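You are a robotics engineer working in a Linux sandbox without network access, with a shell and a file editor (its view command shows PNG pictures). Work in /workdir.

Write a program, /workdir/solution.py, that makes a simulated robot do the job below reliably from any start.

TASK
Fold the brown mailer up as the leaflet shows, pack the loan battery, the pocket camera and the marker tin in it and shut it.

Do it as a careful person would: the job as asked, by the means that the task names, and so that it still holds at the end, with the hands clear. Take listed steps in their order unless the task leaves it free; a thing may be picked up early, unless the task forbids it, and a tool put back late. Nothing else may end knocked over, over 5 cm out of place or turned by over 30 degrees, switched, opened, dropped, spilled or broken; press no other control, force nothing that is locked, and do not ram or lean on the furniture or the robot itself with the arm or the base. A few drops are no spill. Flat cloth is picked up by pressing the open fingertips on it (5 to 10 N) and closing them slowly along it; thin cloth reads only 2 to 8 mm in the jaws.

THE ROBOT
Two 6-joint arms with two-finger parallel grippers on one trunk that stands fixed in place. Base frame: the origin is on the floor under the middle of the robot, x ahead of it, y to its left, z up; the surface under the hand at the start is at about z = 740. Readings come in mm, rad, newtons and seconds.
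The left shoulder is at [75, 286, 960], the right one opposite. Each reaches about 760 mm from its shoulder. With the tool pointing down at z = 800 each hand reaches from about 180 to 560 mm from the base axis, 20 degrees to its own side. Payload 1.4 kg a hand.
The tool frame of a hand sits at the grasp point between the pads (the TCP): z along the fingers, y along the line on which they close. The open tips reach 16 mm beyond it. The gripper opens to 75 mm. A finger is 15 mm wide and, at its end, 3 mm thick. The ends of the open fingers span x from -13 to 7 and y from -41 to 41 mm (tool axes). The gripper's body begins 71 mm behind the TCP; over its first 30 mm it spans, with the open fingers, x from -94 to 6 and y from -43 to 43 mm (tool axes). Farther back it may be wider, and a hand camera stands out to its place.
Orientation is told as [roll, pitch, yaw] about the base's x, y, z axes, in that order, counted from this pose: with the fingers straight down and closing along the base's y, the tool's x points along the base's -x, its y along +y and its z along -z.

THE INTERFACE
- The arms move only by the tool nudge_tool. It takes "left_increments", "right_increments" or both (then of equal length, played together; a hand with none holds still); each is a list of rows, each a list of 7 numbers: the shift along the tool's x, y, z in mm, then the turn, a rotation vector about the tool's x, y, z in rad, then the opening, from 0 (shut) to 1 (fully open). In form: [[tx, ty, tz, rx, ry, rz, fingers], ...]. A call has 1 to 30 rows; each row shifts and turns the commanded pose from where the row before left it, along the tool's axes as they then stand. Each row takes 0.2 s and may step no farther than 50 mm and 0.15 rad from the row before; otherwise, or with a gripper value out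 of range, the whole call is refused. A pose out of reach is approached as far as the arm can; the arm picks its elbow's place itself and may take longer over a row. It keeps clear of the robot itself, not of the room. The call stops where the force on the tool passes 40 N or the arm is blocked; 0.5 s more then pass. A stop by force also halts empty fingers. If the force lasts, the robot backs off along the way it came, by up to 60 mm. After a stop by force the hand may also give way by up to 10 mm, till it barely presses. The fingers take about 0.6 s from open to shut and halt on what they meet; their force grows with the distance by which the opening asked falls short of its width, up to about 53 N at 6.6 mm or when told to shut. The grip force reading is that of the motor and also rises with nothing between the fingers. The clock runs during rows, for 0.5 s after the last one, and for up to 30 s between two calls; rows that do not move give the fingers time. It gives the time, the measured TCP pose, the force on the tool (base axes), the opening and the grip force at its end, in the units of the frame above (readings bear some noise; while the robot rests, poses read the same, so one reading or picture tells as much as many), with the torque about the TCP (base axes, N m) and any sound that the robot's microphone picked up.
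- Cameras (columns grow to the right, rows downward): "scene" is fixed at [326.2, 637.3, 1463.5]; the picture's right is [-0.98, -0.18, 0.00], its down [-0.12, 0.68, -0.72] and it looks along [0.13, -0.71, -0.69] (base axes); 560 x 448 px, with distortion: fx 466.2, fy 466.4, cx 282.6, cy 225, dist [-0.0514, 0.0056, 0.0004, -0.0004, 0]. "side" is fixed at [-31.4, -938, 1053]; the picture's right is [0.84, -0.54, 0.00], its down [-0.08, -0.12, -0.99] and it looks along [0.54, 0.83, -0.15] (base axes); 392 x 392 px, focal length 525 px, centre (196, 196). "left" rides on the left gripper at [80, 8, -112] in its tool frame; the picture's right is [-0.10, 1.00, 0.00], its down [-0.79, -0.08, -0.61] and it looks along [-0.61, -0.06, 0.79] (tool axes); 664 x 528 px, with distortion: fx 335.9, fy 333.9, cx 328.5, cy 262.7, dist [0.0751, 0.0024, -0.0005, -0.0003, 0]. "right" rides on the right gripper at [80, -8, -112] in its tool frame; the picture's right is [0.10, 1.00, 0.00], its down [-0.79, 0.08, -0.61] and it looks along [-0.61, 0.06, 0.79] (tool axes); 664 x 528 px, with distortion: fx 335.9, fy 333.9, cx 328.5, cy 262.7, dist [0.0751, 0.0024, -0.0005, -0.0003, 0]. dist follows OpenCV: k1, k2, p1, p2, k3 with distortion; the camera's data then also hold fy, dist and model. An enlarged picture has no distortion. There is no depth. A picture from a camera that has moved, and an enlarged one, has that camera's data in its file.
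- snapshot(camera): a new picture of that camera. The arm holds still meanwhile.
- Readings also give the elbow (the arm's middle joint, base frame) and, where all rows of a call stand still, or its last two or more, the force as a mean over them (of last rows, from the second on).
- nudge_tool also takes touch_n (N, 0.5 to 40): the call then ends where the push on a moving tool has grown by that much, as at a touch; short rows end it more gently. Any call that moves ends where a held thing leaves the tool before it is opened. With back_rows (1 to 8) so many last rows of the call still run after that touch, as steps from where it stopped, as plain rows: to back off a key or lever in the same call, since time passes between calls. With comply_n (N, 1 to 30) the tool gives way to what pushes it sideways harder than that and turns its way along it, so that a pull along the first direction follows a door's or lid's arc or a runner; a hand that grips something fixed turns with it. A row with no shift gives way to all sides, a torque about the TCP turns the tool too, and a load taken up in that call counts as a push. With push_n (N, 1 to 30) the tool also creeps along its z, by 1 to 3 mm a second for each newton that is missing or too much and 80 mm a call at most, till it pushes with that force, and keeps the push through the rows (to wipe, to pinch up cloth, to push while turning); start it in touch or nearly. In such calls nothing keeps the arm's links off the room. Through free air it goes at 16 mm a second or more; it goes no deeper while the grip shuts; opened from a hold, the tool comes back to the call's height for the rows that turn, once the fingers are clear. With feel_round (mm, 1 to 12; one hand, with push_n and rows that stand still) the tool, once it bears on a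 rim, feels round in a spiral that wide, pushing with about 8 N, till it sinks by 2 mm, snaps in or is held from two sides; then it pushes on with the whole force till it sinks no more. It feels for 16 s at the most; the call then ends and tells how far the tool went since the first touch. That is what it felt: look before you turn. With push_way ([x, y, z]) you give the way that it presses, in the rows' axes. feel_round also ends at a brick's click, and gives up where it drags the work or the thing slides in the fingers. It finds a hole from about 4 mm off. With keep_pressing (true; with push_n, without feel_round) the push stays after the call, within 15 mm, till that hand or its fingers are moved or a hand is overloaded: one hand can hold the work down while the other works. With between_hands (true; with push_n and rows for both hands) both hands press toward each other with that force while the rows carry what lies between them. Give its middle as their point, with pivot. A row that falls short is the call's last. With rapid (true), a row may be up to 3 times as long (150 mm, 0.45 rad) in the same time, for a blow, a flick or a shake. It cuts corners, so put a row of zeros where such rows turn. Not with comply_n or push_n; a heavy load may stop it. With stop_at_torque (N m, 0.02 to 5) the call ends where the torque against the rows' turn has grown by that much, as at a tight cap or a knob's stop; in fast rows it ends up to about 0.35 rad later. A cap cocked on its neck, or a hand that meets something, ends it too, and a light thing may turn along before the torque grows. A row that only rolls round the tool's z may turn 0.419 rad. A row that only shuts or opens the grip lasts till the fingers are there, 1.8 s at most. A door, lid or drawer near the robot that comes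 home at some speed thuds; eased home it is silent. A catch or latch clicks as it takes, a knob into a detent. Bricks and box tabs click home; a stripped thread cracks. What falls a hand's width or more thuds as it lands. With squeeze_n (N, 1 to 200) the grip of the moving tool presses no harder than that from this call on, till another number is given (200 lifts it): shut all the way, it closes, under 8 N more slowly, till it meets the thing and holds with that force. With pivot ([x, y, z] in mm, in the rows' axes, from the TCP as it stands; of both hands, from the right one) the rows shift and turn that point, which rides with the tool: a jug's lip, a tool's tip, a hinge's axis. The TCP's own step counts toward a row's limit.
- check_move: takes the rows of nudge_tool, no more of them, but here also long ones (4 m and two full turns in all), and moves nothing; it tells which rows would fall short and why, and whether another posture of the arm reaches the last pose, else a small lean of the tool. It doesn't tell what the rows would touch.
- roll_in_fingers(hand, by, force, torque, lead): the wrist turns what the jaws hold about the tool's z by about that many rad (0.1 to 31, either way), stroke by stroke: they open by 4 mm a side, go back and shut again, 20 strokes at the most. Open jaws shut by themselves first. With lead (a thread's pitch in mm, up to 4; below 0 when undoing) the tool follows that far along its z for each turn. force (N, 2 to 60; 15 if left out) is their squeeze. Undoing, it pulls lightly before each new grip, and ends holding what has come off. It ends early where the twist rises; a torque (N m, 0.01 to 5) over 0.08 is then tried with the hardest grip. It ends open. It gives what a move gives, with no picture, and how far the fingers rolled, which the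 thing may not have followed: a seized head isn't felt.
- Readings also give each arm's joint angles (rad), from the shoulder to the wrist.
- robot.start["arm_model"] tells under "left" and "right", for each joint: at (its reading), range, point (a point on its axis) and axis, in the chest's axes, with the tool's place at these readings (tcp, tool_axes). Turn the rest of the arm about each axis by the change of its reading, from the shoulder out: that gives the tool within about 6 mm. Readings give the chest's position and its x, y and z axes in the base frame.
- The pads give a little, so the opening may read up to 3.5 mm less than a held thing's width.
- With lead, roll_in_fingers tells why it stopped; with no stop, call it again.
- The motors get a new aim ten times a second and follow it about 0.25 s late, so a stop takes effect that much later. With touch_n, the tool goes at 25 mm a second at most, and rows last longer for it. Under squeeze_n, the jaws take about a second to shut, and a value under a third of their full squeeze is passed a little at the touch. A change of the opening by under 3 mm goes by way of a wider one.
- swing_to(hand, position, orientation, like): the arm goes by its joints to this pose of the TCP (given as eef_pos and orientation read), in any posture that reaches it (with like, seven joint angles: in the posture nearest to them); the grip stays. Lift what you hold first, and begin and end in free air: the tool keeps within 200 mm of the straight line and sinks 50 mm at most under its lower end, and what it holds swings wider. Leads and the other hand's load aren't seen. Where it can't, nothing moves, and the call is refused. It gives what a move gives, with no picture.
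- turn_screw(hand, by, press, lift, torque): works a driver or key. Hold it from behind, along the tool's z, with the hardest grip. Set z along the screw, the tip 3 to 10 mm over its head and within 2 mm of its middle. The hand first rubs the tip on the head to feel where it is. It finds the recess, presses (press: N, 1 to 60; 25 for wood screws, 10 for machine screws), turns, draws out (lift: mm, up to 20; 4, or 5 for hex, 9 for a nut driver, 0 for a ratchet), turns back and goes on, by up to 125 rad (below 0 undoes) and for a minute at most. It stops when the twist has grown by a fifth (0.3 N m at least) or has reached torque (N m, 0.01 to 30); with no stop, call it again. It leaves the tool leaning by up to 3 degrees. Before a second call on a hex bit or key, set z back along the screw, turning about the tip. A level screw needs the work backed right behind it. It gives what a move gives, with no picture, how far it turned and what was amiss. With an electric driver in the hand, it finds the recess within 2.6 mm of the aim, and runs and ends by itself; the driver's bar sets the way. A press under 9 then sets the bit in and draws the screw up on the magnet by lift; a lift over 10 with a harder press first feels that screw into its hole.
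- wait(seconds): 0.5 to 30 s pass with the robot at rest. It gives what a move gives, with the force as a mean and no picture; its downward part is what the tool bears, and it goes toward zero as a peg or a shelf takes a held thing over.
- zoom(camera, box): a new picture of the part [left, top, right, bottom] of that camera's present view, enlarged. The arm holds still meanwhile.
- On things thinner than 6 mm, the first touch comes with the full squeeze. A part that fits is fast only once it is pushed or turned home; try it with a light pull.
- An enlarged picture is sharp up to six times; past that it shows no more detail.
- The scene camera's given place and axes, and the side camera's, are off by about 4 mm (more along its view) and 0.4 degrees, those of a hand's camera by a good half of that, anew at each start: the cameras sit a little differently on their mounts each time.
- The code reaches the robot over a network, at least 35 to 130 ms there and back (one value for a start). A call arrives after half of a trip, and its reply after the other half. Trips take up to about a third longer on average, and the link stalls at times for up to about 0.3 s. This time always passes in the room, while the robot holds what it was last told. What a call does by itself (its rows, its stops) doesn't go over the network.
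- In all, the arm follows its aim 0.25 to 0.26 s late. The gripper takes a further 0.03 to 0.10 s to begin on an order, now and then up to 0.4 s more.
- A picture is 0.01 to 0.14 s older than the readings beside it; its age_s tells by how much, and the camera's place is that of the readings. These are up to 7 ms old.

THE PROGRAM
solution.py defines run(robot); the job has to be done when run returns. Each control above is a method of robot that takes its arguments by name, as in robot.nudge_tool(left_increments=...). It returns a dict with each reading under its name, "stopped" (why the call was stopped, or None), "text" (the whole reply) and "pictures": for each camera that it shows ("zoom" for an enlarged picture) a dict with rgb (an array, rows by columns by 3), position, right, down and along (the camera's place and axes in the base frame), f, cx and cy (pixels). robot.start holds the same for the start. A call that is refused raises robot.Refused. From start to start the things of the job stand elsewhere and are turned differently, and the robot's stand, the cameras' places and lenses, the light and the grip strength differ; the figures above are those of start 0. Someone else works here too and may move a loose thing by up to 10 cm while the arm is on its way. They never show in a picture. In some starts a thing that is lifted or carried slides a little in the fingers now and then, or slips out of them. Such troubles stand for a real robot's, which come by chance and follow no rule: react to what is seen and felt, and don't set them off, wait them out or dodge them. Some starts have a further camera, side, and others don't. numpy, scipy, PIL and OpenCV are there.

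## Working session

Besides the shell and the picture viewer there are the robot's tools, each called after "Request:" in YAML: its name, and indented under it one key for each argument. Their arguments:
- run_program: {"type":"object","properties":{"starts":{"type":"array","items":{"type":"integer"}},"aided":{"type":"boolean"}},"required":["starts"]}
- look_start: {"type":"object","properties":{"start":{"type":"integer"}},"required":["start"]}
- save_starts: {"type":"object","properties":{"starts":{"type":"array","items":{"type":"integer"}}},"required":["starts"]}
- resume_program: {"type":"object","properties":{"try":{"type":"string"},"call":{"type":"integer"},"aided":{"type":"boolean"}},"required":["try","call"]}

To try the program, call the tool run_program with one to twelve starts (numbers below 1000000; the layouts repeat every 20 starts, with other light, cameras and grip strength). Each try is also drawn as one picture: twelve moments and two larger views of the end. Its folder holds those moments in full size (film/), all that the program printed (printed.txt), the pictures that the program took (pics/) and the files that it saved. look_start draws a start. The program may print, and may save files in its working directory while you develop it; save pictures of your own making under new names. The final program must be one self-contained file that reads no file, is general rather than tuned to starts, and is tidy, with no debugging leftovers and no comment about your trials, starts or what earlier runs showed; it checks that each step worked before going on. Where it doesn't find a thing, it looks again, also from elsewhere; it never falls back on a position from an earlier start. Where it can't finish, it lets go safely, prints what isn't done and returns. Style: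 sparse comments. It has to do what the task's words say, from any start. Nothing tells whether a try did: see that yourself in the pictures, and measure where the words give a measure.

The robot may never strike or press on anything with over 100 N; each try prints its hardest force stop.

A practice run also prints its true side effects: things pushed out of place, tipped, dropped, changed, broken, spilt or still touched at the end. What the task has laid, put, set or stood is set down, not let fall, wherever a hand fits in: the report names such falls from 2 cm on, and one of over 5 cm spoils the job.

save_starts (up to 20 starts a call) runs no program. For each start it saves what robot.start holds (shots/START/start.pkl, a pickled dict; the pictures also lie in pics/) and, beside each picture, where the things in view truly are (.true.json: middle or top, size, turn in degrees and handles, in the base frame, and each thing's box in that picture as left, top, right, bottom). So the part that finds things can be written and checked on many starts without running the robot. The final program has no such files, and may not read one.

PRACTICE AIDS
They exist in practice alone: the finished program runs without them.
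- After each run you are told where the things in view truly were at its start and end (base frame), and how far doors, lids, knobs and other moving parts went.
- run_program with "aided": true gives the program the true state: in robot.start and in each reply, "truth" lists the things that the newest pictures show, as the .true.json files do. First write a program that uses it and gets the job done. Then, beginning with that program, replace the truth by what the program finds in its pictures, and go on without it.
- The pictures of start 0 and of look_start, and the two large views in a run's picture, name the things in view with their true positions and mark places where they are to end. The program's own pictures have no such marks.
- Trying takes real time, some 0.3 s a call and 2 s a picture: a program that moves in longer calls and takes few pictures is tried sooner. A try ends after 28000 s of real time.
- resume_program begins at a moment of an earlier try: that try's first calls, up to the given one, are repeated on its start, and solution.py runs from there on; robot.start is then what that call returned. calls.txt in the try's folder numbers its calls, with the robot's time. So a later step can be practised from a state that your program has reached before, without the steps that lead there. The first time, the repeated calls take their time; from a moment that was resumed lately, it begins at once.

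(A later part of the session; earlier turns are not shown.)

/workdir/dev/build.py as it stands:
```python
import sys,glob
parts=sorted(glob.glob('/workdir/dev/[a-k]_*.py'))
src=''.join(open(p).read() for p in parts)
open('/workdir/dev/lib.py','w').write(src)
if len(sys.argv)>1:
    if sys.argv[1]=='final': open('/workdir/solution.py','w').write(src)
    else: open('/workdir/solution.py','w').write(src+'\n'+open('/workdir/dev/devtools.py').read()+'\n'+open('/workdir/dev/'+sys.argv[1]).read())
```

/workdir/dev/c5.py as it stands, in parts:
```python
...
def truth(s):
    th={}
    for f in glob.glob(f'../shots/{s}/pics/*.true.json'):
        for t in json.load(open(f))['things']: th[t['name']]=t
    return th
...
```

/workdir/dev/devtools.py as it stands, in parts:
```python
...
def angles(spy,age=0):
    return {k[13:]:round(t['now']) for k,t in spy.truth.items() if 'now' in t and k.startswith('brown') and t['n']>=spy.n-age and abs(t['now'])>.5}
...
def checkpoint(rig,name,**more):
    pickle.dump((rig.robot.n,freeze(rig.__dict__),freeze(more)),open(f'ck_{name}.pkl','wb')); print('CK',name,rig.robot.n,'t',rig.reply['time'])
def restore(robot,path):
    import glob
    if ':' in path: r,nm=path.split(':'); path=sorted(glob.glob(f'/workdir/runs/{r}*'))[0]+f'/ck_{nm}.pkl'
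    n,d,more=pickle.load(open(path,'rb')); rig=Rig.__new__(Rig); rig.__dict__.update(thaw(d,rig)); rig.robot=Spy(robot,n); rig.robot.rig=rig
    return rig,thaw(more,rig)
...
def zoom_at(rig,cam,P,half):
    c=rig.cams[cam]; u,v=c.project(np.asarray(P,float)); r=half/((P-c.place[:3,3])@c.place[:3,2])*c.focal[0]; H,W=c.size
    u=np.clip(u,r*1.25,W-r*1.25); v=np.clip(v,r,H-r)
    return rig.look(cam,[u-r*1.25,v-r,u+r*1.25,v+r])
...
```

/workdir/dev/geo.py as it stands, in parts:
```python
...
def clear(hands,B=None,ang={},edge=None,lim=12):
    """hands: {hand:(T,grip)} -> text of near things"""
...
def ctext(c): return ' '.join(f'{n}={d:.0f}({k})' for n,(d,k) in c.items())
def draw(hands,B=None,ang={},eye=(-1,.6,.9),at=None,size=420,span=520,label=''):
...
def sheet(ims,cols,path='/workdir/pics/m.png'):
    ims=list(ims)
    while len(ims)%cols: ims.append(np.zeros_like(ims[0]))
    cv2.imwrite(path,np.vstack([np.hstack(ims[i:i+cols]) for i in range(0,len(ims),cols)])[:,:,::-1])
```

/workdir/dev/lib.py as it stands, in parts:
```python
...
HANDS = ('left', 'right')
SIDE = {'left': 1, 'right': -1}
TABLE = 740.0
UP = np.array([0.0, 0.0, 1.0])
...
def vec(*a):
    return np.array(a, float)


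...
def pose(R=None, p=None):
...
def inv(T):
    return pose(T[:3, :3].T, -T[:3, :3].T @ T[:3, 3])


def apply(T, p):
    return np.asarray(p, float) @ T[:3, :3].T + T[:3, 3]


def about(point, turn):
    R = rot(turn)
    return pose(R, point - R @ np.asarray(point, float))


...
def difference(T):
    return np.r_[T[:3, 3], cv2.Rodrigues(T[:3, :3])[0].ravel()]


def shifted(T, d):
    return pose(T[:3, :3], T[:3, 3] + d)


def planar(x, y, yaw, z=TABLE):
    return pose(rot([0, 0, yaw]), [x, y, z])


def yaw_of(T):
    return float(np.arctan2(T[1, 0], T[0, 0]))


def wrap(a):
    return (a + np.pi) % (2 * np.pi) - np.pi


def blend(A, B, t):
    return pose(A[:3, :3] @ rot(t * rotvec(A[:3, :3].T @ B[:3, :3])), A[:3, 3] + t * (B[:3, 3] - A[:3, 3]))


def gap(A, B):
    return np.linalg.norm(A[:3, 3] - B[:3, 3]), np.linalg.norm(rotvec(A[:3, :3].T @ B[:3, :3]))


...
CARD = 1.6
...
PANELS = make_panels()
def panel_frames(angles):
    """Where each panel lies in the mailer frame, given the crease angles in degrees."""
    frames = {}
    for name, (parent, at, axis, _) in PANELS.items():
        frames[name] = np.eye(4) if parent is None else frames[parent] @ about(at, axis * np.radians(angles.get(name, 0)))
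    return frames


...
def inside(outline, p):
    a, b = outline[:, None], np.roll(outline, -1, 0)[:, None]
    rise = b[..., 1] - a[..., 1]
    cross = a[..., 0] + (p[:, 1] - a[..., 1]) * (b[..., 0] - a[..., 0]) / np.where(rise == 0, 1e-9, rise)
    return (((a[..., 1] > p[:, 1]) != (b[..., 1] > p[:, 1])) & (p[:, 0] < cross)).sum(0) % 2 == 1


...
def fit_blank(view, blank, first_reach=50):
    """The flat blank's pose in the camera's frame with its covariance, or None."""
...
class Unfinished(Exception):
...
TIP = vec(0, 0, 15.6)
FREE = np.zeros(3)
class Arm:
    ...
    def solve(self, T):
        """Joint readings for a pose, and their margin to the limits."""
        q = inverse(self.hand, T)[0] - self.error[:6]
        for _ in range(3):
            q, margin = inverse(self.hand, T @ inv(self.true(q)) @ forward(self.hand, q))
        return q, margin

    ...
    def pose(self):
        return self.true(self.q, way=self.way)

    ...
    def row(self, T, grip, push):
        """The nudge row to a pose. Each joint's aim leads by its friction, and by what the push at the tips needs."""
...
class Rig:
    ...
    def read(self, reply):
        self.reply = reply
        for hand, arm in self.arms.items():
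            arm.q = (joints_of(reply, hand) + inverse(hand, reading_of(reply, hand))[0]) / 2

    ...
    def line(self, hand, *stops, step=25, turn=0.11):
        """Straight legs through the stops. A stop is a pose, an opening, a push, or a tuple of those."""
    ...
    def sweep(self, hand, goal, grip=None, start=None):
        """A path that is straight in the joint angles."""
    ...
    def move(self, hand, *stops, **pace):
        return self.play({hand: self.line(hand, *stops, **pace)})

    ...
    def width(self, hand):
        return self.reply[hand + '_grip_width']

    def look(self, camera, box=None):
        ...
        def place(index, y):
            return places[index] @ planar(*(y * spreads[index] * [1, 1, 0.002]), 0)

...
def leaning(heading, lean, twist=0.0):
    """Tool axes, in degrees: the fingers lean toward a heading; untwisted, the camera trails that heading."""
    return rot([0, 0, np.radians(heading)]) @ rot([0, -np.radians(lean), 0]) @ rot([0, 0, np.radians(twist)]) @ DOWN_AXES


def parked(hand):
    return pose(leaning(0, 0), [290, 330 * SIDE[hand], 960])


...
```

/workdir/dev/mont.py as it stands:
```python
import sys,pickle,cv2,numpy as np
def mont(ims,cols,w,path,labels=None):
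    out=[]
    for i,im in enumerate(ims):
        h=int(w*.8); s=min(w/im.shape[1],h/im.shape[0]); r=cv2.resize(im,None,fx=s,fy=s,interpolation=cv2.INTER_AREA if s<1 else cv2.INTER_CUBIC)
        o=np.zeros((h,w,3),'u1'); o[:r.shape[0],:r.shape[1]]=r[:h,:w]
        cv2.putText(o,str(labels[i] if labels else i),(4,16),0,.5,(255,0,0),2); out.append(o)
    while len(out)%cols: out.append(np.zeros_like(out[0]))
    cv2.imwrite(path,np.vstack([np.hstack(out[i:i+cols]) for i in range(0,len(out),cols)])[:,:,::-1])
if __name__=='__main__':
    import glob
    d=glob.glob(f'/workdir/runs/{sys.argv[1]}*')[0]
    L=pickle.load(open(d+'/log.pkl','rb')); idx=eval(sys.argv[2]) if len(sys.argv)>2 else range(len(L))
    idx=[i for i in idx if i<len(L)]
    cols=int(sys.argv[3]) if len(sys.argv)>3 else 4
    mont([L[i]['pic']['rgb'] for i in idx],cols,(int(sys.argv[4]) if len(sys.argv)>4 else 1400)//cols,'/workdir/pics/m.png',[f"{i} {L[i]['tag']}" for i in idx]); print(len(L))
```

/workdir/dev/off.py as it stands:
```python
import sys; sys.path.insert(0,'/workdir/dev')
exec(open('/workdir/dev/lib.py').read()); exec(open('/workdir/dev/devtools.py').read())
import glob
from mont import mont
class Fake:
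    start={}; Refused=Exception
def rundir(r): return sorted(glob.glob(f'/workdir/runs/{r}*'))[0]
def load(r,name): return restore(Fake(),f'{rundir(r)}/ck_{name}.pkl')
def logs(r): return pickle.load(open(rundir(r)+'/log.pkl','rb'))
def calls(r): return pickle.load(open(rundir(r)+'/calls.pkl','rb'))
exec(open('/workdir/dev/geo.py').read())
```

View /workdir/pics/m.png

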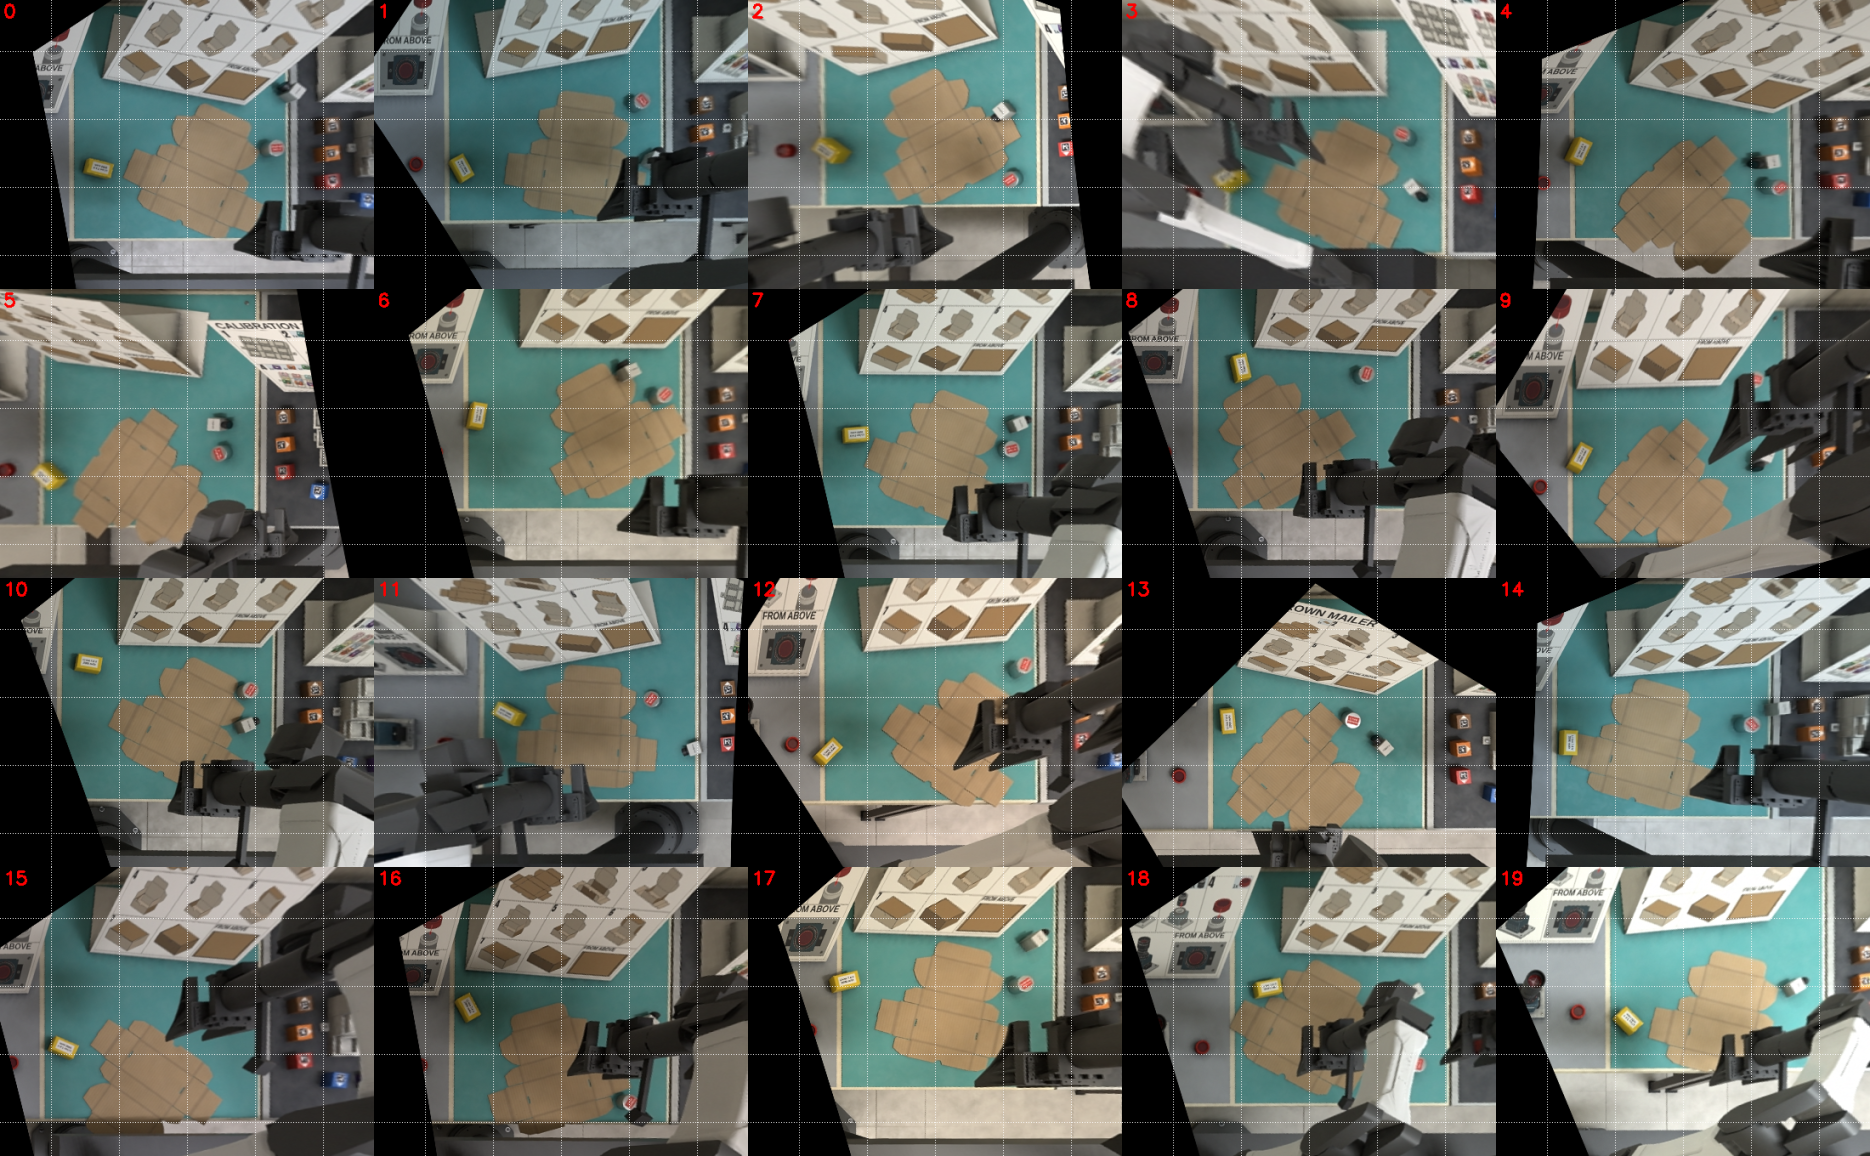

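```bash
cd /workdir/dev; cat > g_bench.py <<'E'


# ---------------------------------------------------------------- working at the mailer
# Side s is +1 for the right hand, which works at +u, and -1 for the left. Moves are written for the right hand
# and mirrored for the left. An attitude is (heading, lean, twist) in degrees; heading 0 points along v, 90 along -u.

HAND = {1: 'right', -1: 'left'}


def way(angle):
    return vec(np.cos(np.radians(angle)), np.sin(np.radians(angle)))


class Bench:
    def __init__(self, rig, place):
        self.rig, self.place = rig, place
        self.angles = {}

    def tip(self, s, point, attitude, contact=TIP):
        heading, lean, twist = attitude
        R = self.place[:3, :3] @ leaning(90 + s * heading, lean, s * twist)
        return pose(R, apply(self.place, np.multiply(point, [s, 1, 1])) - R @ np.multiply(contact, [1, s, 1]))

    def push(self, s, *force):
        return self.place[:3, :3] @ np.multiply(force, [s, 1, 1])

    def reached(self, s, contact=TIP):
        return apply(inv(self.place) @ self.rig[HAND[s]].pose, np.multiply(contact, [1, s, 1])) * [s, 1, 1]

    def go(self, s, *stops, **pace):
        return self.rig.move(HAND[s], *stops, **pace)

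    def bring(self, s, T, grip=None, above=30, clear=110):
        """Takes a hand over the top to a pose; it travels at the given height above the table at least."""
        rig, hand = self.rig, HAND[s]
        now, over = rig[hand].target, shifted(T, above * UP)
        up, down = (shifted(X, max(0, TABLE + clear - X[2, 3]) * UP) for X in (now, over))
        rig.play({hand: rig.line(hand, FREE, up) + rig.sweep(hand, down, grip, up)
                  + [(X, rig[hand].grip if grip is None else grip, FREE) for X in between(down, over, 25) + between(over, T, 12)]})

    def hold(self, s, spot, attitude=(75, 45, -90), force=14, clear=110):
        """Presses the card down with the shut fingers."""
        self.bring(s, self.tip(s, (*spot, CARD + 1.5), attitude), 0.0, 15, clear)
        self.go(s, -force * UP)

    def rest(self, s):
        self.bring(s, self.tip(s, (235, -60, 170), (55, 15, 0)), 1.0, 0, 150)


def between(A, B, step):
    n = int(np.ceil(gap(A, B)[0] / step))
    return [blend(A, B, (i + 1) / n) for i in range(n)]


def heading_to(hand, p):
    return np.degrees(np.arctan2(p[1] - 300 * SIDE[hand], p[0] - 60))


def distance_to(hand, p):
    return np.hypot(p[0] - 60, p[1] - 300 * SIDE[hand])


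# ---------------------------------------------------------------- sliding the blank

BLANK_MIDDLE = vec(0, 50, 0)
DRAG_SPOTS = [vec(s * u, v, CARD) for s in (1, -1) for u, v in ((178, 0), (122, 0), (60, -77), (115, -72), (115, 75), (105, 165), (50, 222))]


def on_the_way(start, goal, t):
    """The blank's pose part of the way to a goal, turning about its middle."""
    a, b = apply(start, BLANK_MIDDLE), apply(goal, BLANK_MIDDLE)
    yaw = yaw_of(start) + t * wrap(yaw_of(goal) - yaw_of(start))
    return planar(*(a + t * (b - a))[:2], yaw) @ pose(p=-BLANK_MIDDLE)


def drag_pose(hand, p):
    R = leaning(heading_to(hand, p), np.clip((distance_to(hand, p) - 215) / 6, 0, 38))
    return pose(R, p - R @ [4, 0, 15.6])


def drag_room(left, right, edge):
    """How much room two pressing fingertips have to spare, in mm."""
    return min(left[1] - right[1] - 130, np.linalg.norm(left - right) - 220, left[0] - edge - 25, right[0] - edge - 25,
               *(min(575 - distance_to(h, p), distance_to(h, p) - 235, p[0] - 235) for h, p in zip(HANDS, (left, right))))


def plan_drag(start, goal, edge):
    """The two spots that carry the blank farthest toward the goal, and the share of the way."""
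    shares, best = np.linspace(0, 1, 21), (0, 0, None)
    tracks = [[apply(on_the_way(start, goal, t), spot) for t in shares] for spot in DRAG_SPOTS]
    for a, left in zip(DRAG_SPOTS, tracks):
        for b, right in zip(DRAG_SPOTS, tracks):
            room = np.minimum.accumulate([drag_room(p, q, edge) for p, q in zip(left, right)])
            if room[0] > 0:
                last = (room > 0).sum() - 1
                best = max(best, (shares[last], min(room[last], 40) + np.linalg.norm(a - b) / 5, (a, b)), key=lambda x: x[:2])
    return best[2], best[0]


def drag(bench, goal, edge, press=3.0, friction=0.6):
    rig, start = bench.rig, bench.place
    spots, share = plan_drag(start, goal, edge)
    if not share:
        raise Unfinished('the blank cannot be reached with both hands')
    tracks = {hand: [apply(on_the_way(start, goal, t), spot) for t in np.linspace(0, share, 41)] for hand, spot in zip(HANDS, spots)}
    length = max(np.linalg.norm(np.diff(track, axis=0), axis=1).sum() for track in tracks.values())
    first = {hand: drag_pose(hand, tracks[hand][0]) for hand in HANDS}
    rig.play({hand: rig.sweep(hand, shifted(first[hand], 70 * UP), 0.0) for hand in HANDS})
    rig.play({hand: rig.line(hand, shifted(first[hand], 15 * UP), first[hand], -press * UP, step=14) for hand in HANDS})
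    shares = np.linspace(0, share, int(length / 9) + 3)
    paths = {}
    for hand, spot in zip(HANDS, spots):
        track = np.array([apply(on_the_way(start, goal, t), spot) for t in shares])
        steps = np.diff(track, axis=0)
        pulls = steps / np.maximum(np.linalg.norm(steps, axis=1), 2)[:, None] * friction * press
        paths[hand] = [(drag_pose(hand, p), 0.0, pull - press * UP) for p, pull in zip(track[1:], pulls)]
        paths[hand].append(paths[hand][-1])
    rig.play(paths)
    ends = [apply(rig[hand].pose, [4, 0, 15.6]) for hand in HANDS]
    print('drag', spots, share, [e - tracks[h][-1] for h, e in zip(HANDS, ends)])
    rig.play({hand: rig.line(hand, (drag_pose(hand, p), FREE), shifted(drag_pose(hand, p), 70 * UP)) for hand, p in zip(HANDS, ends)})
    bench.place = on_the_way(start, goal, share)
E
cat > h_items.py <<'E'


# ---------------------------------------------------------------- the three things
# A thing's frame: origin on the table under its middle, x along its length; it is gripped across its width.

THINGS = {'battery': (70, 40, 26), 'camera': (54, 36, 28), 'tin': (46, 46, 24)}
PACKING_LEAN = 33


def grasp_pose(place, turn, lean, height=9.0):
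    R = leaning(np.degrees(yaw_of(place)) + turn, lean)
    return pose(R, place[:3, 3] + (height + 6 * np.sin(np.radians(lean)) + 6) * UP - R @ [0, 0, 9])


def grasp_turns(name, any_way):
    return range(0, 360, 15) if name == 'tin' else range(0, 360, 90 if name == 'camera' and any_way else 180)


def reach_margin(rig, hand, T):
    wrist = apply(T, [-44, 0, -166])
    return min(*(rig[hand].solve(shifted(T, z * UP))[1] for z in (0, 70)), (wrist[0] - 190) / 200,
               (apply(T, rig[hand].mount[:3, 3])[0] - 195) / 200)


def take(bench, s, name, T, across):
    rig, hand = bench.rig, HAND[s]
    bench.bring(s, T, min(1.0, (across + 30) / 75), 45, 130)
    rig.play({hand: [(T, 0.0, FREE)] * 6}, squeeze_n=25)
    bench.go(s, shifted(T, 60 * UP), step=15)
    return abs(rig.width(hand) - across) < 6


def put(bench, s, T, spare=10, clear=110):
    rig, hand = bench.rig, HAND[s]
    bench.bring(s, T, None, 25, clear)
    bench.go(s, -1.5 * UP)
    bench.go(s, (rig.width(hand) + 2 * spare) / 75, FREE)
    bench.go(s, shifted(T, 70 * UP))
E
cat >> devtools.py <<'E'
TN={'base':'','front':'front wall','back':'back wall','lid':'lid','tuck':'tuck flap'}
for _m,_s in(('+','right'),('-','left')):
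    for _a,_b in (('front ear','front ear'),('back ear','back ear'),('outer','outer wall'),('top','wall top'),('inner','inner wall'),('wing','lid wing')): TN[_a+_m]=_s+' '+_b
def tangles(spy,age=10**6):
    return {k:spy.truth['brown mailer '+n]['now'] for k,n in TN.items() if n and 'brown mailer '+n in spy.truth and spy.truth['brown mailer '+n]['n']>=spy.n-age}
def tplace(spy,name='brown mailer'):
    t=spy.truth[name]; return planar(*t['centre'][:2],np.radians(t['yaw']))
def titem(b,name):
    T=b.off@tplace(b.rig.robot,{'battery':'loan battery','camera':'pocket camera','tin':'marker tin'}[name])
    return T@planar(0,0,np.pi/2*(name=='camera'),0)
DRY=False
def show(b,tag,cam='scene',half=230):
    if DRY: return
    rig=b.rig; spy=rig.robot; spy.tag=str(tag)
    if cam=='scene': zoom_at(rig,'scene',apply(b.place,[0,30,40]),half)
    else: rig.look(cam)
    t=spy.truth['brown mailer']; d=difference(inv(b.place)@b.off@tplace(spy))
    print(f" {spy.n} {tag}: ",' '.join(f'{k}={v:.0f}' for k,v in tangles(spy,0).items() if abs(v)>.6),f"| {d[0]:.0f},{d[1]:.0f},{np.degrees(d[5]):.0f} tilt {t['tilt']}" if t['n']==spy.n else '')
def tsee(b):
    if not DRY: b.place=b.off@tplace(b.rig.robot); b.angles.update(tangles(b.rig.robot))
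def save(b,name):
    if not DRY: checkpoint(b.rig,name,**{k:v for k,v in b.__dict__.items() if k!='rig'})
def resume(robot,ck):
    rig,m=restore(robot,ck); b=Bench(rig,m.get('B')); b.__dict__.update(m); return b
def flatsee(b,hands=HANDS):
    if DRY: return
    rig=b.rig; found=[]
    for h in hands:
        vw=rig.look(h); s=fit_blank(vw,b.place,40)
        if s is not None: N=vw.place@s[0]; found.append([N[0,3],N[1,3],yaw_of(N)])
    print('flatsee',[np.array(f)*[1,1,57.3] for f in found],'expected',b.place[:2,3],np.degrees(yaw_of(b.place)).round(1))
    if found: b.place=planar(*np.mean(found,0)); b.off=b.place@inv(tplace(rig.robot))
E
cat > dry.py <<'E'
"""python3 dry.py xN.py [lim] [draw calls...]: runs an experiment without the robot and lists tight clearances"""
from off import *
DRY=True
class DryRobot:
    start={}; Refused=Exception
    def wait(s,**k): return {}
LOG=[]
def play(self,paths,**o):
    n=max(map(len,paths.values())); b=BENCH[0]; worst={}; line=sys._getframe(1)
    names=[]
    while line: names.append(line.f_code.co_name); line=line.f_back
    for i in range(n):
        for h,p in paths.items(): self[h].row(*p[min(i,len(p)-1)]); self[h].q=self[h].aim
        if i%2==0 or i==n-1:
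            hands={h:(self[h].target,self[h].grip) for h in HANDS}
            for k,(d,w) in clear(hands,b.place,b.angles,getattr(b,'edge',None),LIM).items():
                if w=='tip' or (k[0] not in [h[0] for h in paths] and k!='arms'): continue
                if d<worst.get(k,(99,))[0]: worst[k]=(d,f'{w}@{i}')
    LOG.append((hands,b.place,dict(b.angles)))
    if worst: print(len(LOG)-1,'<'.join(x for x in names[:4] if x not in('move','go','run','<module>')),n,ctext(worst))
    self.rows=getattr(self,'rows',0)+n+3
    return True
Rig.play=play; BENCH=[None]; _r=resume
def resume(robot,ck): BENCH[0]=_r(robot,ck); BENCH[0].rig.robot.save=lambda:0; BENCH[0].rig.robot.wait=lambda **k:BENCH[0].rig.reply; return BENCH[0]
if __name__=='__main__':
    LIM=float(sys.argv[2]) if len(sys.argv)>2 else 8
    exec(open(sys.argv[1]).read()); run(DryRobot()); print(len(LOG),'calls',BENCH[0].rig.rows*.2,'s')
    if len(sys.argv)>3: sheet([draw(*LOG[i],label=str(i),size=360,span=560) for i in eval(sys.argv[3])],4)
E
cat > x5.py <<'E'
def run(robot):
    b=resume(robot,'007:cal'); rig=b.rig; spy=rig.robot; b.edge=250
    try:
        b.off=b.place@inv(planar(395,-2,np.radians(-111)))
        items={'tin':b.off@planar(474,-214,0),'camera':b.off@planar(550,-244,np.radians(114))}
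        for name,turn,dest in (('tin',15,planar(292,-222,np.radians(10))),('camera',-90,planar(655,-262,np.radians(95)))):
            P=items[name]; ok=take(b,1,name,grasp_pose(P,turn,15),THINGS[name][0 if turn%180 else 1]); print(name,ok,rig.width('right'))
            put(b,1,grasp_pose(dest,turn,15)) if name=='tin' else put(b,1,grasp_pose(planar(300,-292,np.radians(90)),turn,15))
        rig.play({h:rig.sweep(h,parked(h),1.0) for h in HANDS}); show(b,'parked',half=300)
        for k in range(2):
            drag(b,planar(385,0,-np.pi/2),b.edge)
            for s in (1,-1): b.rest(s)
            flatsee(b)
        show(b,'dragged',half=300); save(b,'A')
    finally: spy.save()
E
python3 build.py x5.py; python3 dry.py x5.py
```

```text
tin False 74.9
3 bring<put 14 r:shelf=0(cam@12)
4 put 1 r:shelf=0(cam@0)
5 put 5 r:shelf=0(cam@0)
6 put 3 r:shelf=0(cam@0)
camera False 74.9
10 bring<put 17 r:shelf=0(cam@16)
11 put 1 r:shelf=0(cam@0)
12 put 5 r:shelf=0(cam@0)
13 put 3 r:shelf=4(cam@0)Traceback (most recent call last):
  File "/workdir/dev/dry.py", line 27, in <module>
    exec(open(sys.argv[1]).read()); run(DryRobot()); print(len(LOG),'calls',BENCH[0].rig.rows*.2,'s')
                                    ~~~^^^^^^^^^^^^
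  File "<string>", line 9, in run
  File "<string>", line 86, in show
  File "<string>", line 49, in zoom_at
  File "<string>", line 536, in look
  File "<string>", line 12, in f
AttributeError: 'DryRobot' object has no attribute 'zoom'
```

```bash
cd /workdir/dev; sed -i 's/^from off import \*/import sys; exec(open("\/workdir\/dev\/off.py").read())/' dry.py; python3 - <<'E'
s=open('x5.py').read()
s=s.replace("planar(292,-222,np.radians(10))","planar(285,-205,np.radians(60))").replace("planar(300,-292,np.radians(90))","planar(285,-290,np.radians(170))")
open('x5.py','w').write(s)
E
python3 build.py x5.py; python3 dry.py x5.py
```

```text
tin False 74.9
camera False 74.9
drag (array([-178. ,    0. ,    1.6]), array([178. ,   0. ,   1.6])) 1.0 [array([0.3, 0.7, 0. ]), array([-0.2,  0.5, -0. ])]
drag (array([-178. ,    0. ,    1.6]), array([178. ,   0. ,   1.6])) 1.0 [array([0.3, 0.7, 0. ]), array([ 0.2, -0.5,  0. ])]
27 calls 58.6 s
```

Request:
resume_program:
  try: "007_start7"
  call: 28
  aided: true

```text
start 7: the program ran to its end; ended at 104 s after 33 calls; force stops 0; side effects: none; picture: runs/023_start7/film.png
truly, at the start (base frame, mm): brown mailer middle [395.0, -2.0, 741.0], turned -111.0 degrees; loan battery middle [515.0, 233.0, 753.0], turned 94.0 degrees; brown mailer inside top [398.0, -3.0, 742.0], turned -111.0 degrees; pocket camera middle [550.0, -244.0, 754.0], turned 24.0 degrees; marker tin middle [474.0, -214.0, 752.0], turned -76.0 degrees; marker block middle [359.0, -495.0, 752.0], turned 82.0 degrees; brown mailer front wall middle [323.0, 26.0, 741.0], turned to 0.0 degrees (shut 90.0, open 0.0); brown mailer left front ear middle [366.0, 133.0, 741.0], turned to -0.0 degrees (shut 90.0, open 0.0);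 marker block middle [359.0, -595.0, 752.0], turned 6.0 degrees; brown mailer right front ear middle [283.0, -82.0, 741.0], turned to -0.0 degrees (shut 90.0, open 0.0); marker block middle [414.0, -395.0, 752.0], turned 96.0 degrees; brown mailer left outer wall middle [439.0, 112.0, 741.0], turned to -0.0 degrees (shut 90.0, open 0.0); brown mailer left wall top middle [449.0, 138.0, 741.0], turned to -0.0 degrees (shut 90.0, open 0.0); brown mailer left inner wall middle [459.0, 164.0, 741.0], turned to 0.0 degrees (shut 90.0, open 0.0); marker block middle [359.0, -695.0, 752.0], turned -6.0 degrees; brown mailer right outer wall middle [350.0, -115.0, 741.0], turned to -0.0 degrees (shut 90.0, open 0.0)
truly, at the end (base frame, mm): brown mailer middle [380.0, -2.0, 741.0], turned -95.0 degrees; loan battery middle [515.0, 233.0, 753.0], turned 94.0 degrees; brown mailer inside top [384.0, -2.0, 742.0], turned -95.0 degrees; pocket camera middle [270.0, -287.0, 754.0], turned 81.0 degrees; marker tin middle [271.0, -206.0, 752.0], turned -16.0 degrees; brown mailer right inner wall middle [365.0, -179.0, 741.0], turned to 0.1 degrees (shut 90.0, open 0.0); brown mailer left inner wall middle [395.0, 175.0, 741.0], turned to 0.1 degrees (shut 90.0, open 0.0); brown mailer right wall top middle [367.0, -152.0, 741.0], turned to -0.1 degrees (shut 90.0, open 0.0); brown mailer left front ear middle [314.0, 119.0, 741.0], turned to 0.0 degrees (shut 90.0, open 0.0); brown mailer left wall top middle [392.0, 148.0, 741.0], turned to -0.1 degrees (shut 90.0, open 0.0); brown mailer right front ear middle [295.0, -111.0, 742.0], turned to 1.1 degrees (shut 90.0, open 0.0); brown mailer right outer wall middle [370.0, -123.0, 741.0], turned to -0.0 degrees (shut 90.0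, open 0.0); brown mailer left outer wall middle [390.0, 120.0, 741.0], turned to -0.0 degrees (shut 90.0, open 0.0); marker block middle [414.0, -395.0, 752.0], turned 96.0 degrees; brown mailer right back ear middle [445.0, -123.0, 741.0], turned to 0.1 degrees (shut 90.0, open 0.0); brown mailer left back ear middle [464.0, 107.0, 741.0], turned to 0.0 degrees (shut 90.0, open 0.0)
truly, parts that move: brown mailer front wall turns from 90 (shut) to 0 (open) degrees: 0 at the start, 0 to 1 on the way, 1 at the end; brown mailer left front ear turns from 90 (shut) to 0 (open) degrees: -0 at the start, -0 to -0 on the way, 0 at the end; brown mailer right front ear turns from 90 (shut) to 0 (open) degrees: -0 at the start, -0 to 1.1 on the way, 1.1 at the end; brown mailer left outer wall turns from 90 (shut) to 0 (open) degrees: -0 at the start, -0.1 to -0 on the way, -0 at the end; brown mailer left wall top turns from 90 (shut) to 0 (open) degrees: -0 at the start, -0.2 to -0 on the way, -0.1 at the end; brown mailer left inner wall turns from 90 (shut) to 0 (open) degrees: 0 at the start, 0 to 0.3 on the way, 0.1 at the end; brown mailer right outer wall turns from 90 (shut) to 0 (open) degrees: -0 at the start, -0.1 to -0 on the way, -0 at the end; brown mailer right inner wall turns from 90 (shut) to 0 (open) degrees: 0 at the start, 0 to 0.3 on the way, 0.1 at the end
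tin True 44.9
camera True 53.7
 44 parked:   | -0,-0,0 tilt 0
drag (array([-178. ,    0. ,    1.6]), array([178. ,   0. ,   1.6])) 1.0 [array([1.4, 1.1, 1.3]), array([8.8, 2.6, 2.7])]
flatsee [array([ 384.4,    3.1, -100. ]), array([ 384.6,    3.1, -100. ])] expected [385.   0.] -90.0
drag (array([-178. ,    0. ,    1.6]), array([178. ,   0. ,   1.6])) 1.0 [array([3.4, 0.4, 1.1]), array([3.1, 1. , 2.8])]
flatsee [array([388.3,   2.1, -94.3]), array([388.1,   2.3, -94.4])] expected [385.  -0.] -90.0
 61 dragged:  front ear+=1 | 0,0,0 tilt 0
CK A 61 t 103.9
```

```bash
cd /workdir/dev; python3 - <<'E'
s=open('g_bench.py').read()
s=s.replace('''class Bench:
''','''def shut_fingers():
    """Points on the outside of the shut fingers, in the tool frame."""
    z = np.r_[15.6, 14, np.arange(12, -58, -2.0)]
    back = np.interp(-z, [-15.6, -12, 10, 40, 58], [-6, -10, -32, -62, -90])
    half = np.interp(-z, [-15.6, -12, 10, 40, 58], [2.4, 3.8, 7.7, 20, 30])
    return np.vstack([np.column_stack([6 + t * (back - 6), s * half, z]) for t in np.linspace(0, 1, 6) for s in (1, -1)])


FINGERS = shut_fingers()
MARK = {1: '+', -1: '-'}


class Bench:
''')
s=s.replace('''    def push(self, s, *force):''','''    def behind(self, s, panel, angles, spot, attitude, force=0.0, fixed='base', face=-1):
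        """The pose and push with which the shut fingers bear on a panel's outer face, their tip behind a spot of it."""
        frames = panel_frames(angles)
        F = self.place @ inv(frames[fixed]) @ frames[panel]
        T = self.tip(s, (0, 0, 0), attitude)
        T = shifted(T, apply(F, [s * spot[0], spot[1], CARD / 2]) - apply(T, TIP))
        points = apply(inv(F) @ T, FINGERS)
        depth = (-face * (points[inside(PANELS[panel][3], points), 2] - CARD / 2)).max() + CARD / 2
        return shifted(T, face * depth * F[:3, 2]), -face * force * F[:3, 2]

    def push(self, s, *force):''')
s=s.replace("attitude=(75, 45, -90), force=14","attitude=(50, 36, 0), force=14")
s=s.replace("self.tip(s, (*spot, CARD + 1.5), attitude), 0.0","self.tip(s, (*spot, CARD + 1.0), attitude, (4, 0, 15.6)), 0.0")
s=s.replace("press=3.0, friction=0.6","press=6.0, friction=0.5")
open('g_bench.py','w').write(s)
E
cat > i_fold.py <<'E'


# ---------------------------------------------------------------- folding

def catch_flap(bench, s):
    """Pushes on a side flap's edge and carries it up by friction, till the crease of the wall top gives."""
    def at(angle, radius):
        out, up = way(angle)
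        return bench.tip(s, (95.7 + radius * out, 22, radius * up), (0, 0, 0))

    def press(angle, along, lift=0.0):
        out, up = way(angle)
        return bench.push(s, -along * out - lift * up, 0, lift * out - along * up)
    bench.bring(s, at(0, 114), 0.0, 12)
    bench.go(s, -2 * UP, (at(0, 108.5), press(0, 4.2, -2)), step=12)
    bench.go(s, *[(at(a, r + 1), press(a, 2, 0.3)) for a, r in ((5, 106), (10, 105), (15, 104), (22, 102), (30, 98), (40, 92))], step=3)
    bench.go(s, (at(25, 112), FREE), at(25, 135), step=10)


def prop_up(bench, s):
    """One hand lifts the blank by its raised flap, so that the other can slip its fingers under the far wing."""
    rig, hand = bench.rig, HAND[s]
    pinch = bench.tip(s, (174, 0, 27), (90, 45, -90))
    bench.bring(s, pinch @ pose(p=[0, 0, -35]), 0.8, 10)
    bench.go(s, pinch, step=12)
    rig.play({hand: [(pinch, 0.0, FREE)] * 5}, squeeze_n=50)
    show(bench, 'pinched %.1f' % rig.width(hand))
    bench.bring(-s, bench.tip(-s, (165, 160, 6), WING_ATTITUDE), 0.0, 25)
    roll = about(apply(pinch, TIP), bench.place[:3, 0] * np.radians(9))
    bench.go(s, shifted(roll @ pinch, 25 * UP), step=6, turn=0.04)
    show(bench, 'lifted')
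    bench.go(-s, bench.tip(-s, (112, 160, 5), WING_ATTITUDE), step=10)
    bench.go(s, shifted(about(apply(pinch, TIP), bench.place[:3, 0] * np.radians(4)) @ pinch, 4 * UP), step=6, turn=0.04)
    bench.go(s, 0.7, pinch @ pose(p=[0, 0, -45]), step=12)
    show(bench, 'propped')


WING_ATTITUDE = (80, 55, -90)


def by_wing(bench, s, crease, angles, force=0.4, spot=(112, 160)):
    fixed = 'front' if crease == 'front' else 'base'
    bench.go(s, *[bench.behind(s, 'wing' + MARK[s], {crease: a}, spot, WING_ATTITUDE, force, fixed) for a in angles], step=14)
E
cat > x6.py <<'E'
def run(robot):
    b=resume(robot,'023:A'); rig=b.rig; spy=rig.robot
    try:
        drag(b,planar(385,0,-np.pi/2),b.edge)
        for s in (1,-1): b.rest(s)
        flatsee(b); save(b,'A')
        b.hold(1,(10,22),(85,50,-90))
        for k in range(4):
            catch_flap(b,-1); show(b,'catch')
            if DRY or tangles(spy)['top-']>12: break
        else: return
        b.angles['top-']=22; b.rest(1); tsee(b); save(b,'caught')
        prop_up(b,-1); save(b,'propped')
        b.hold(-1,(-10,-80)); show(b,'held front')
        by_wing(b,1,'front',range(10,46,5)); show(b,'front 45')
        by_wing(b,1,'front',range(40,9,-5),0); show(b,'front down')
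        b.hold(-1,(-10,30),clear=60); show(b,'held base'); b.angles['front']=18
        by_wing(b,1,'back',range(15,41,5),.8); show(b,'back 40')
        by_wing(b,1,'back',range(45,81,5)); show(b,'back 80'); save(b,'back80')
    finally: spy.save()
E
python3 build.py x6.py; python3 dry.py x6.py 8 "[5,8,14,18,22,24,27,len(LOG)-1]"
```

```text
drag (array([-178. ,    0. ,    1.6]), array([178. ,   0. ,   1.6])) 1.0 [array([0.3, 0.7, 0. ]), array([-0.2,  0.5, -0. ])]
29 calls 75.4 s
```

View /workdir/pics/m.png

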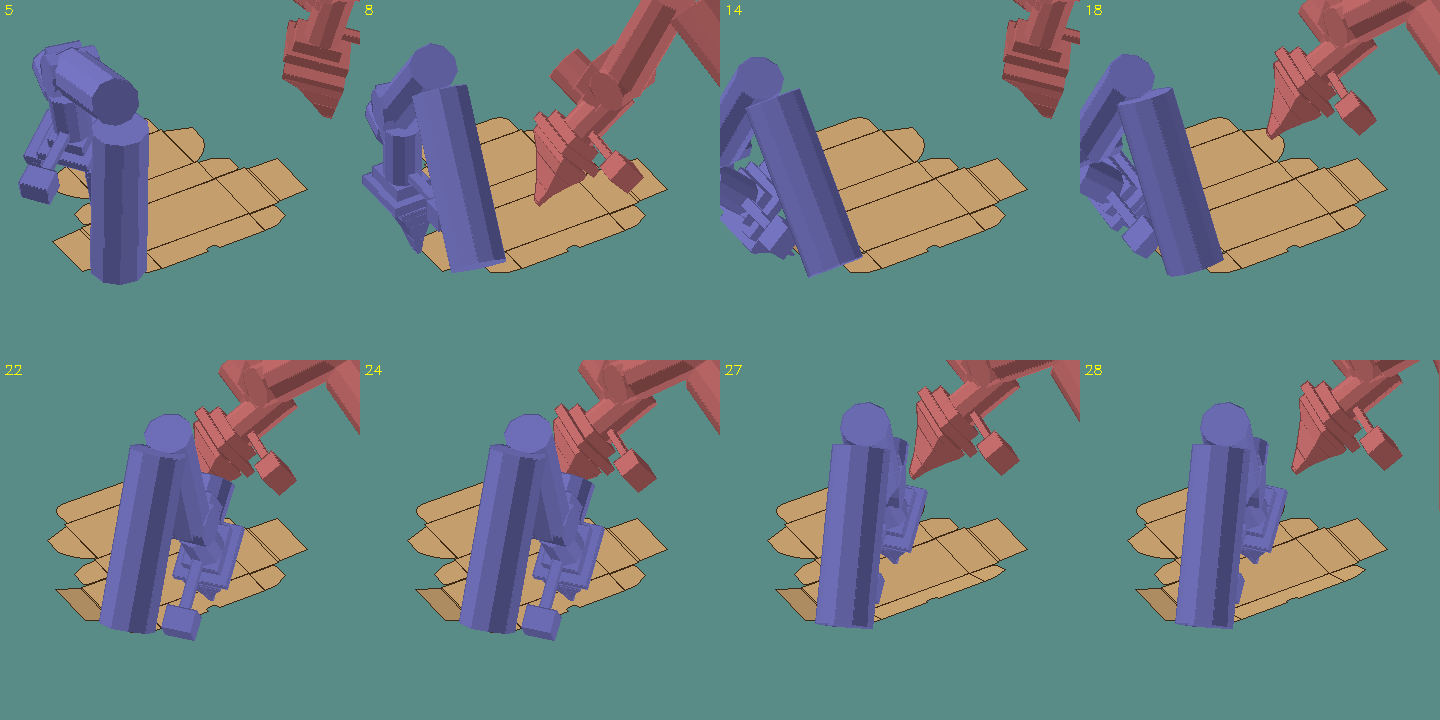

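Request:
resume_program:
  try: "023_start7"
  call: 61
  aided: true

```text
start 7: the program ran to its end; ended at 192 s after 46 calls; force stops 0; side effects: kit box is still touched; picture: runs/024_start7/film.png
truly, at the start (base frame, mm): brown mailer middle [395.0, -2.0, 741.0], turned -111.0 degrees; loan battery middle [515.0, 233.0, 753.0], turned 94.0 degrees; brown mailer inside top [398.0, -3.0, 742.0], turned -111.0 degrees; pocket camera middle [550.0, -244.0, 754.0], turned 24.0 degrees; marker tin middle [474.0, -214.0, 752.0], turned -76.0 degrees; marker block middle [359.0, -495.0, 752.0], turned 82.0 degrees; brown mailer front wall middle [323.0, 26.0, 741.0], turned to 0.0 degrees (shut 90.0, open 0.0); brown mailer left front ear middle [366.0, 133.0, 741.0], turned to -0.0 degrees (shut 90.0, open 0.0); marker block middle [359.0, -595.0, 752.0], turned 6.0 degrees; brown mailer right front ear middle [283.0, -82.0, 741.0], turned to -0.0 degrees (shut 90.0, open 0.0); marker block middle [414.0, -395.0, 752.0], turned 96.0 degrees; brown mailer left outer wall middle [439.0, 112.0, 741.0], turned to -0.0 degrees (shut 90.0, open 0.0); brown mailer left wall top middle [449.0, 138.0, 741.0], turned to -0.0 degrees (shut 90.0, open 0.0); brown mailer left inner wall middle [459.0, 164.0, 741.0], turned to 0.0 degrees (shut 90.0, open 0.0); marker block middle [359.0, -695.0, 752.0], turned -6.0 degrees; brown mailer right outer wall middle [350.0, -115.0, 741.0], turned to -0.0 degrees (shut 90.0, open 0.0)
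truly, at the end (base frame, mm): brown mailer middle [386.0, -6.0, 741.0], turned -88.0 degrees; loan battery middle [515.0, 233.0, 753.0], turned 94.0 degrees; brown mailer inside top [390.0, -6.0, 742.0], turned -88.0 degrees; pocket camera middle [270.0, -287.0, 754.0], turned 81.0 degrees; marker tin middle [271.0, -206.0, 752.0], turned -16.0 degrees; brown mailer back wall middle [463.0, -3.0, 741.0], turned to 0.1 degrees (shut 90.0, open 0.0); brown mailer front wall middle [310.0, -10.0, 746.0], turned to 10.4 degrees (shut 90.0, open 0.0); brown mailer right back ear middle [466.0, -118.0, 741.0], turned to 0.4 degrees (shut 90.0, open 0.0); brown mailer right outer wall middle [391.0, -128.0, 741.0], turned to 0.2 degrees (shut 90.0, open 0.0); brown mailer left outer wall middle [381.0, 115.0, 741.0], turned to 0.5 degrees (shut 90.0, open 0.0); brown mailer right wall top middle [392.0, -157.0, 741.0], turned to -0.0 degrees (shut 90.0, open 0.0); brown mailer left back ear middle [456.0, 112.0, 741.0], turned to 0.5 degrees (shut 90.0, open 0.0); brown mailer lid middle [539.0, 0.0, 741.0], turned to -0.2 degrees (shut 90.0, open 0.0); brown mailer right inner wall middle [394.0, -184.0, 741.0], turned to 0.1 degrees (shut 90.0, open 0.0); brown mailer right lid wing middle [545.0, -106.0, 744.0], turned to 9.6 degrees (shut 90.0, open 0.0); brown mailer right front ear middle [316.0, -125.0, 746.0], turned to 1.0 degrees (shut 90.0, open 0.0)
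truly, parts that move: brown mailer front wall turns from 90 (shut) to 0 (open) degrees: 0 at the start, 0 to 36.6 on the way, 10.4 at the end; brown mailer left front ear turns from 90 (shut) to 0 (open) degrees: -0 at the start, -0 to 2.8 on the way, 1.2 at the end; brown mailer right front ear turns from 90 (shut) to 0 (open) degrees: -0 at the start, -0 to 1.1 on the way, 1 at the end; brown mailer left outer wall turns from 90 (shut) to 0 (open) degrees: -0 at the start, -0.1 to 9.3 on the way, 0.5 at the end; brown mailer left wall top turns from 90 (shut) to 0 (open) degrees: -0 at the start, -0.2 to 47.3 on the way, 20.7 at the end; brown mailer left inner wall turns from 90 (shut) to 0 (open) degrees: 0 at the start, -0.2 to 14.9 on the way, 1.3 at the end; brown mailer right outer wall turns from 90 (shut) to 0 (open) degrees: -0 at the start, -0.1 to 0.4 on the way, 0.2 at the end; brown mailer right inner wall turns from 90 (shut) to 0 (open) degrees: 0 at the start, 0 to 0.3 on the way, 0.1 at the end
drag (array([-178. ,    0. ,    1.6]), array([178. ,   0. ,   1.6])) 1.0 [array([0.8, 2. , 0.8]), array([ 7.7, -1.2,  2.9])]
flatsee [array([388.9,   1.8, -91.3]), array([389.1,   1.5, -91.4])] expected [385.   0.] -90.0
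CK A 69 t 116.6
 76 catch:  front=1 front ear+=1 top-=1 inner-=1 | -1,-0,0 tilt 0
 81 catch:  front=1 front ear+=1 top-=19 | -1,1,0 tilt 0
CK caught 82 t 152.0
 86 pinched 1.4:  front=1 front ear+=1 top-=32 inner-=9 | 13,0,1 tilt 0
 89 lifted:  outer-=5 top-=32 inner-=6 | 10,3,1 tilt 9
 93 propped:  wing+=2 front ear-=1 outer-=2 top-=21 inner-=1 | 8,4,2 tilt 4
CK propped 93 t 169.9
 96 held front:  front=4 back=2 front ear+=1 wing+=5 front ear-=1 outer-=1 | 7,5,3 tilt 4
 98 front 45:  front=37 back=6 lid=1 front ear+=1 wing+=12 front ear-=1 outer-=1 | 7,-5,3 tilt 37
 100 front down:  front=8 front ear+=1 wing+=1 front ear-=1 outer-=1 | 6,5,4 tilt 8
 103 held base:  front=10 back=4 lid=1 front ear+=1 wing+=8 | 4,5,4 tilt 0
 105 back 40:  front=10 front ear+=1 wing+=10 | 4,5,4 tilt 0
 107 back 80:  front=10 front ear+=1 wing+=10 | 4,5,4 tilt 0
CK back80 107 t 191.6
```

```bash
cd /workdir/dev; python3 - <<'E'
s=open('i_fold.py').read()
s=s.replace("""    bench.bring(-s, bench.tip(-s, (165, 160, 6), WING_ATTITUDE), 0.0, 25)""","""    bench.bring(-s, bench.tip(-s, (165, 160, 6), WING_ATTITUDE), 0.0, 25, 60)""")
s=s.replace("(112, 160, 5), WING","(108, 160, 4), WING")
s=s[:s.index("def by_wing")]+'''def by_wing(bench, s, crease, angles, force=0.4):
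    """Swings the lid's side about a crease with the fingers behind a wing; the wing gives way until they bear on the lid."""
    stops = []
    for a in angles:
        if crease == 'front' or a < 35:
            stops.append(bench.behind(s, 'wing' + MARK[s], {crease: a, 'wing' + MARK[s]: 48}, (96, 160), WING_ATTITUDE, force,
                                      'front' if crease == 'front' else 'base'))
        else:
            stops.append(bench.behind(s, 'lid', {crease: a}, (np.interp(a, [35, 60], [82, 65]), 160), WING_ATTITUDE, force))
    bench.go(s, *stops, step=14)
'''
open('i_fold.py','w').write(s)
E
cat > x6.py <<'E'
def run(robot):
    b=resume(robot,'024:caught'); rig=b.rig; spy=rig.robot
    try:
        b.hold(1,(10,22),(85,50,-90))
        prop_up(b,-1); save(b,'propped')
        b.hold(-1,(-10,-80)); show(b,'held front'); tsee(b); b.angles={'top-':22}
        by_wing(b,1,'front',range(8,21,4)); show(b,'front 20')
        by_wing(b,1,'front',range(24,53,4)); show(b,'front 52'); spy.wait(seconds=3)
        by_wing(b,1,'front',list(range(48,5,-6))+[4],0); show(b,'front down')
        b.hold(-1,(-10,30),clear=60); show(b,'held base'); tsee(b); b.angles={'top-':22,'front':18}; save(b,'held')
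        by_wing(b,1,'back',range(10,31,5),.8); show(b,'back 30')
        by_wing(b,1,'back',range(35,76,5)); show(b,'back 75'); b.angles['back']=75; save(b,'back75')
        b.hold(-1,(120,-25),(80,48,-90),clear=50); show(b,'held flap'); tsee(b); b.angles={'top-':22,'front':18}
        by_wing(b,1,'back',range(80,156,5),.6); show(b,'back 155'); spy.wait(seconds=10)
        by_wing(b,1,'back',range(145,60,-10),0); show(b,'back rel'); b.angles['back']=90
        b.go(1,shifted(rig['right'].target,b.push(1,90,0,30))); b.rest(1); show(b,'rest'); save(b,'backdone')
    finally: spy.save()
E
python3 build.py x6.py; python3 dry.py x6.py 8
```

```text
19 bring<hold 20 l:lid=-1(finger@10) l:tuck=3(body@8) l:wing-=-1(body@10) l:inner-=6(finger@19)
20 hold 4 l:inner-=6(finger@0)
25 calls 66.2 s
```

```bash
cd /workdir/dev; python3 - <<'E'
s=open('x6.py').read()
s=s.replace("b.hold(-1,(120,-25),(80,48,-90),clear=50)","b.go(-1,FREE,b.tip(-1,(20,10,35),(50,36,0)),b.tip(-1,(110,-35,50),(50,36,0))); b.hold(-1,(122,-30),(80,46,-90),clear=50)")
open('x6.py','w').write(s)
E
python3 build.py x6.py; python3 dry.py x6.py 8
```

```text
19  11 l:lid=4(body@0)
20 bring<hold 16 l:inner-=8(finger@15)
21 hold 4 l:inner-=8(finger@0)
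26 calls 68.2 s
```

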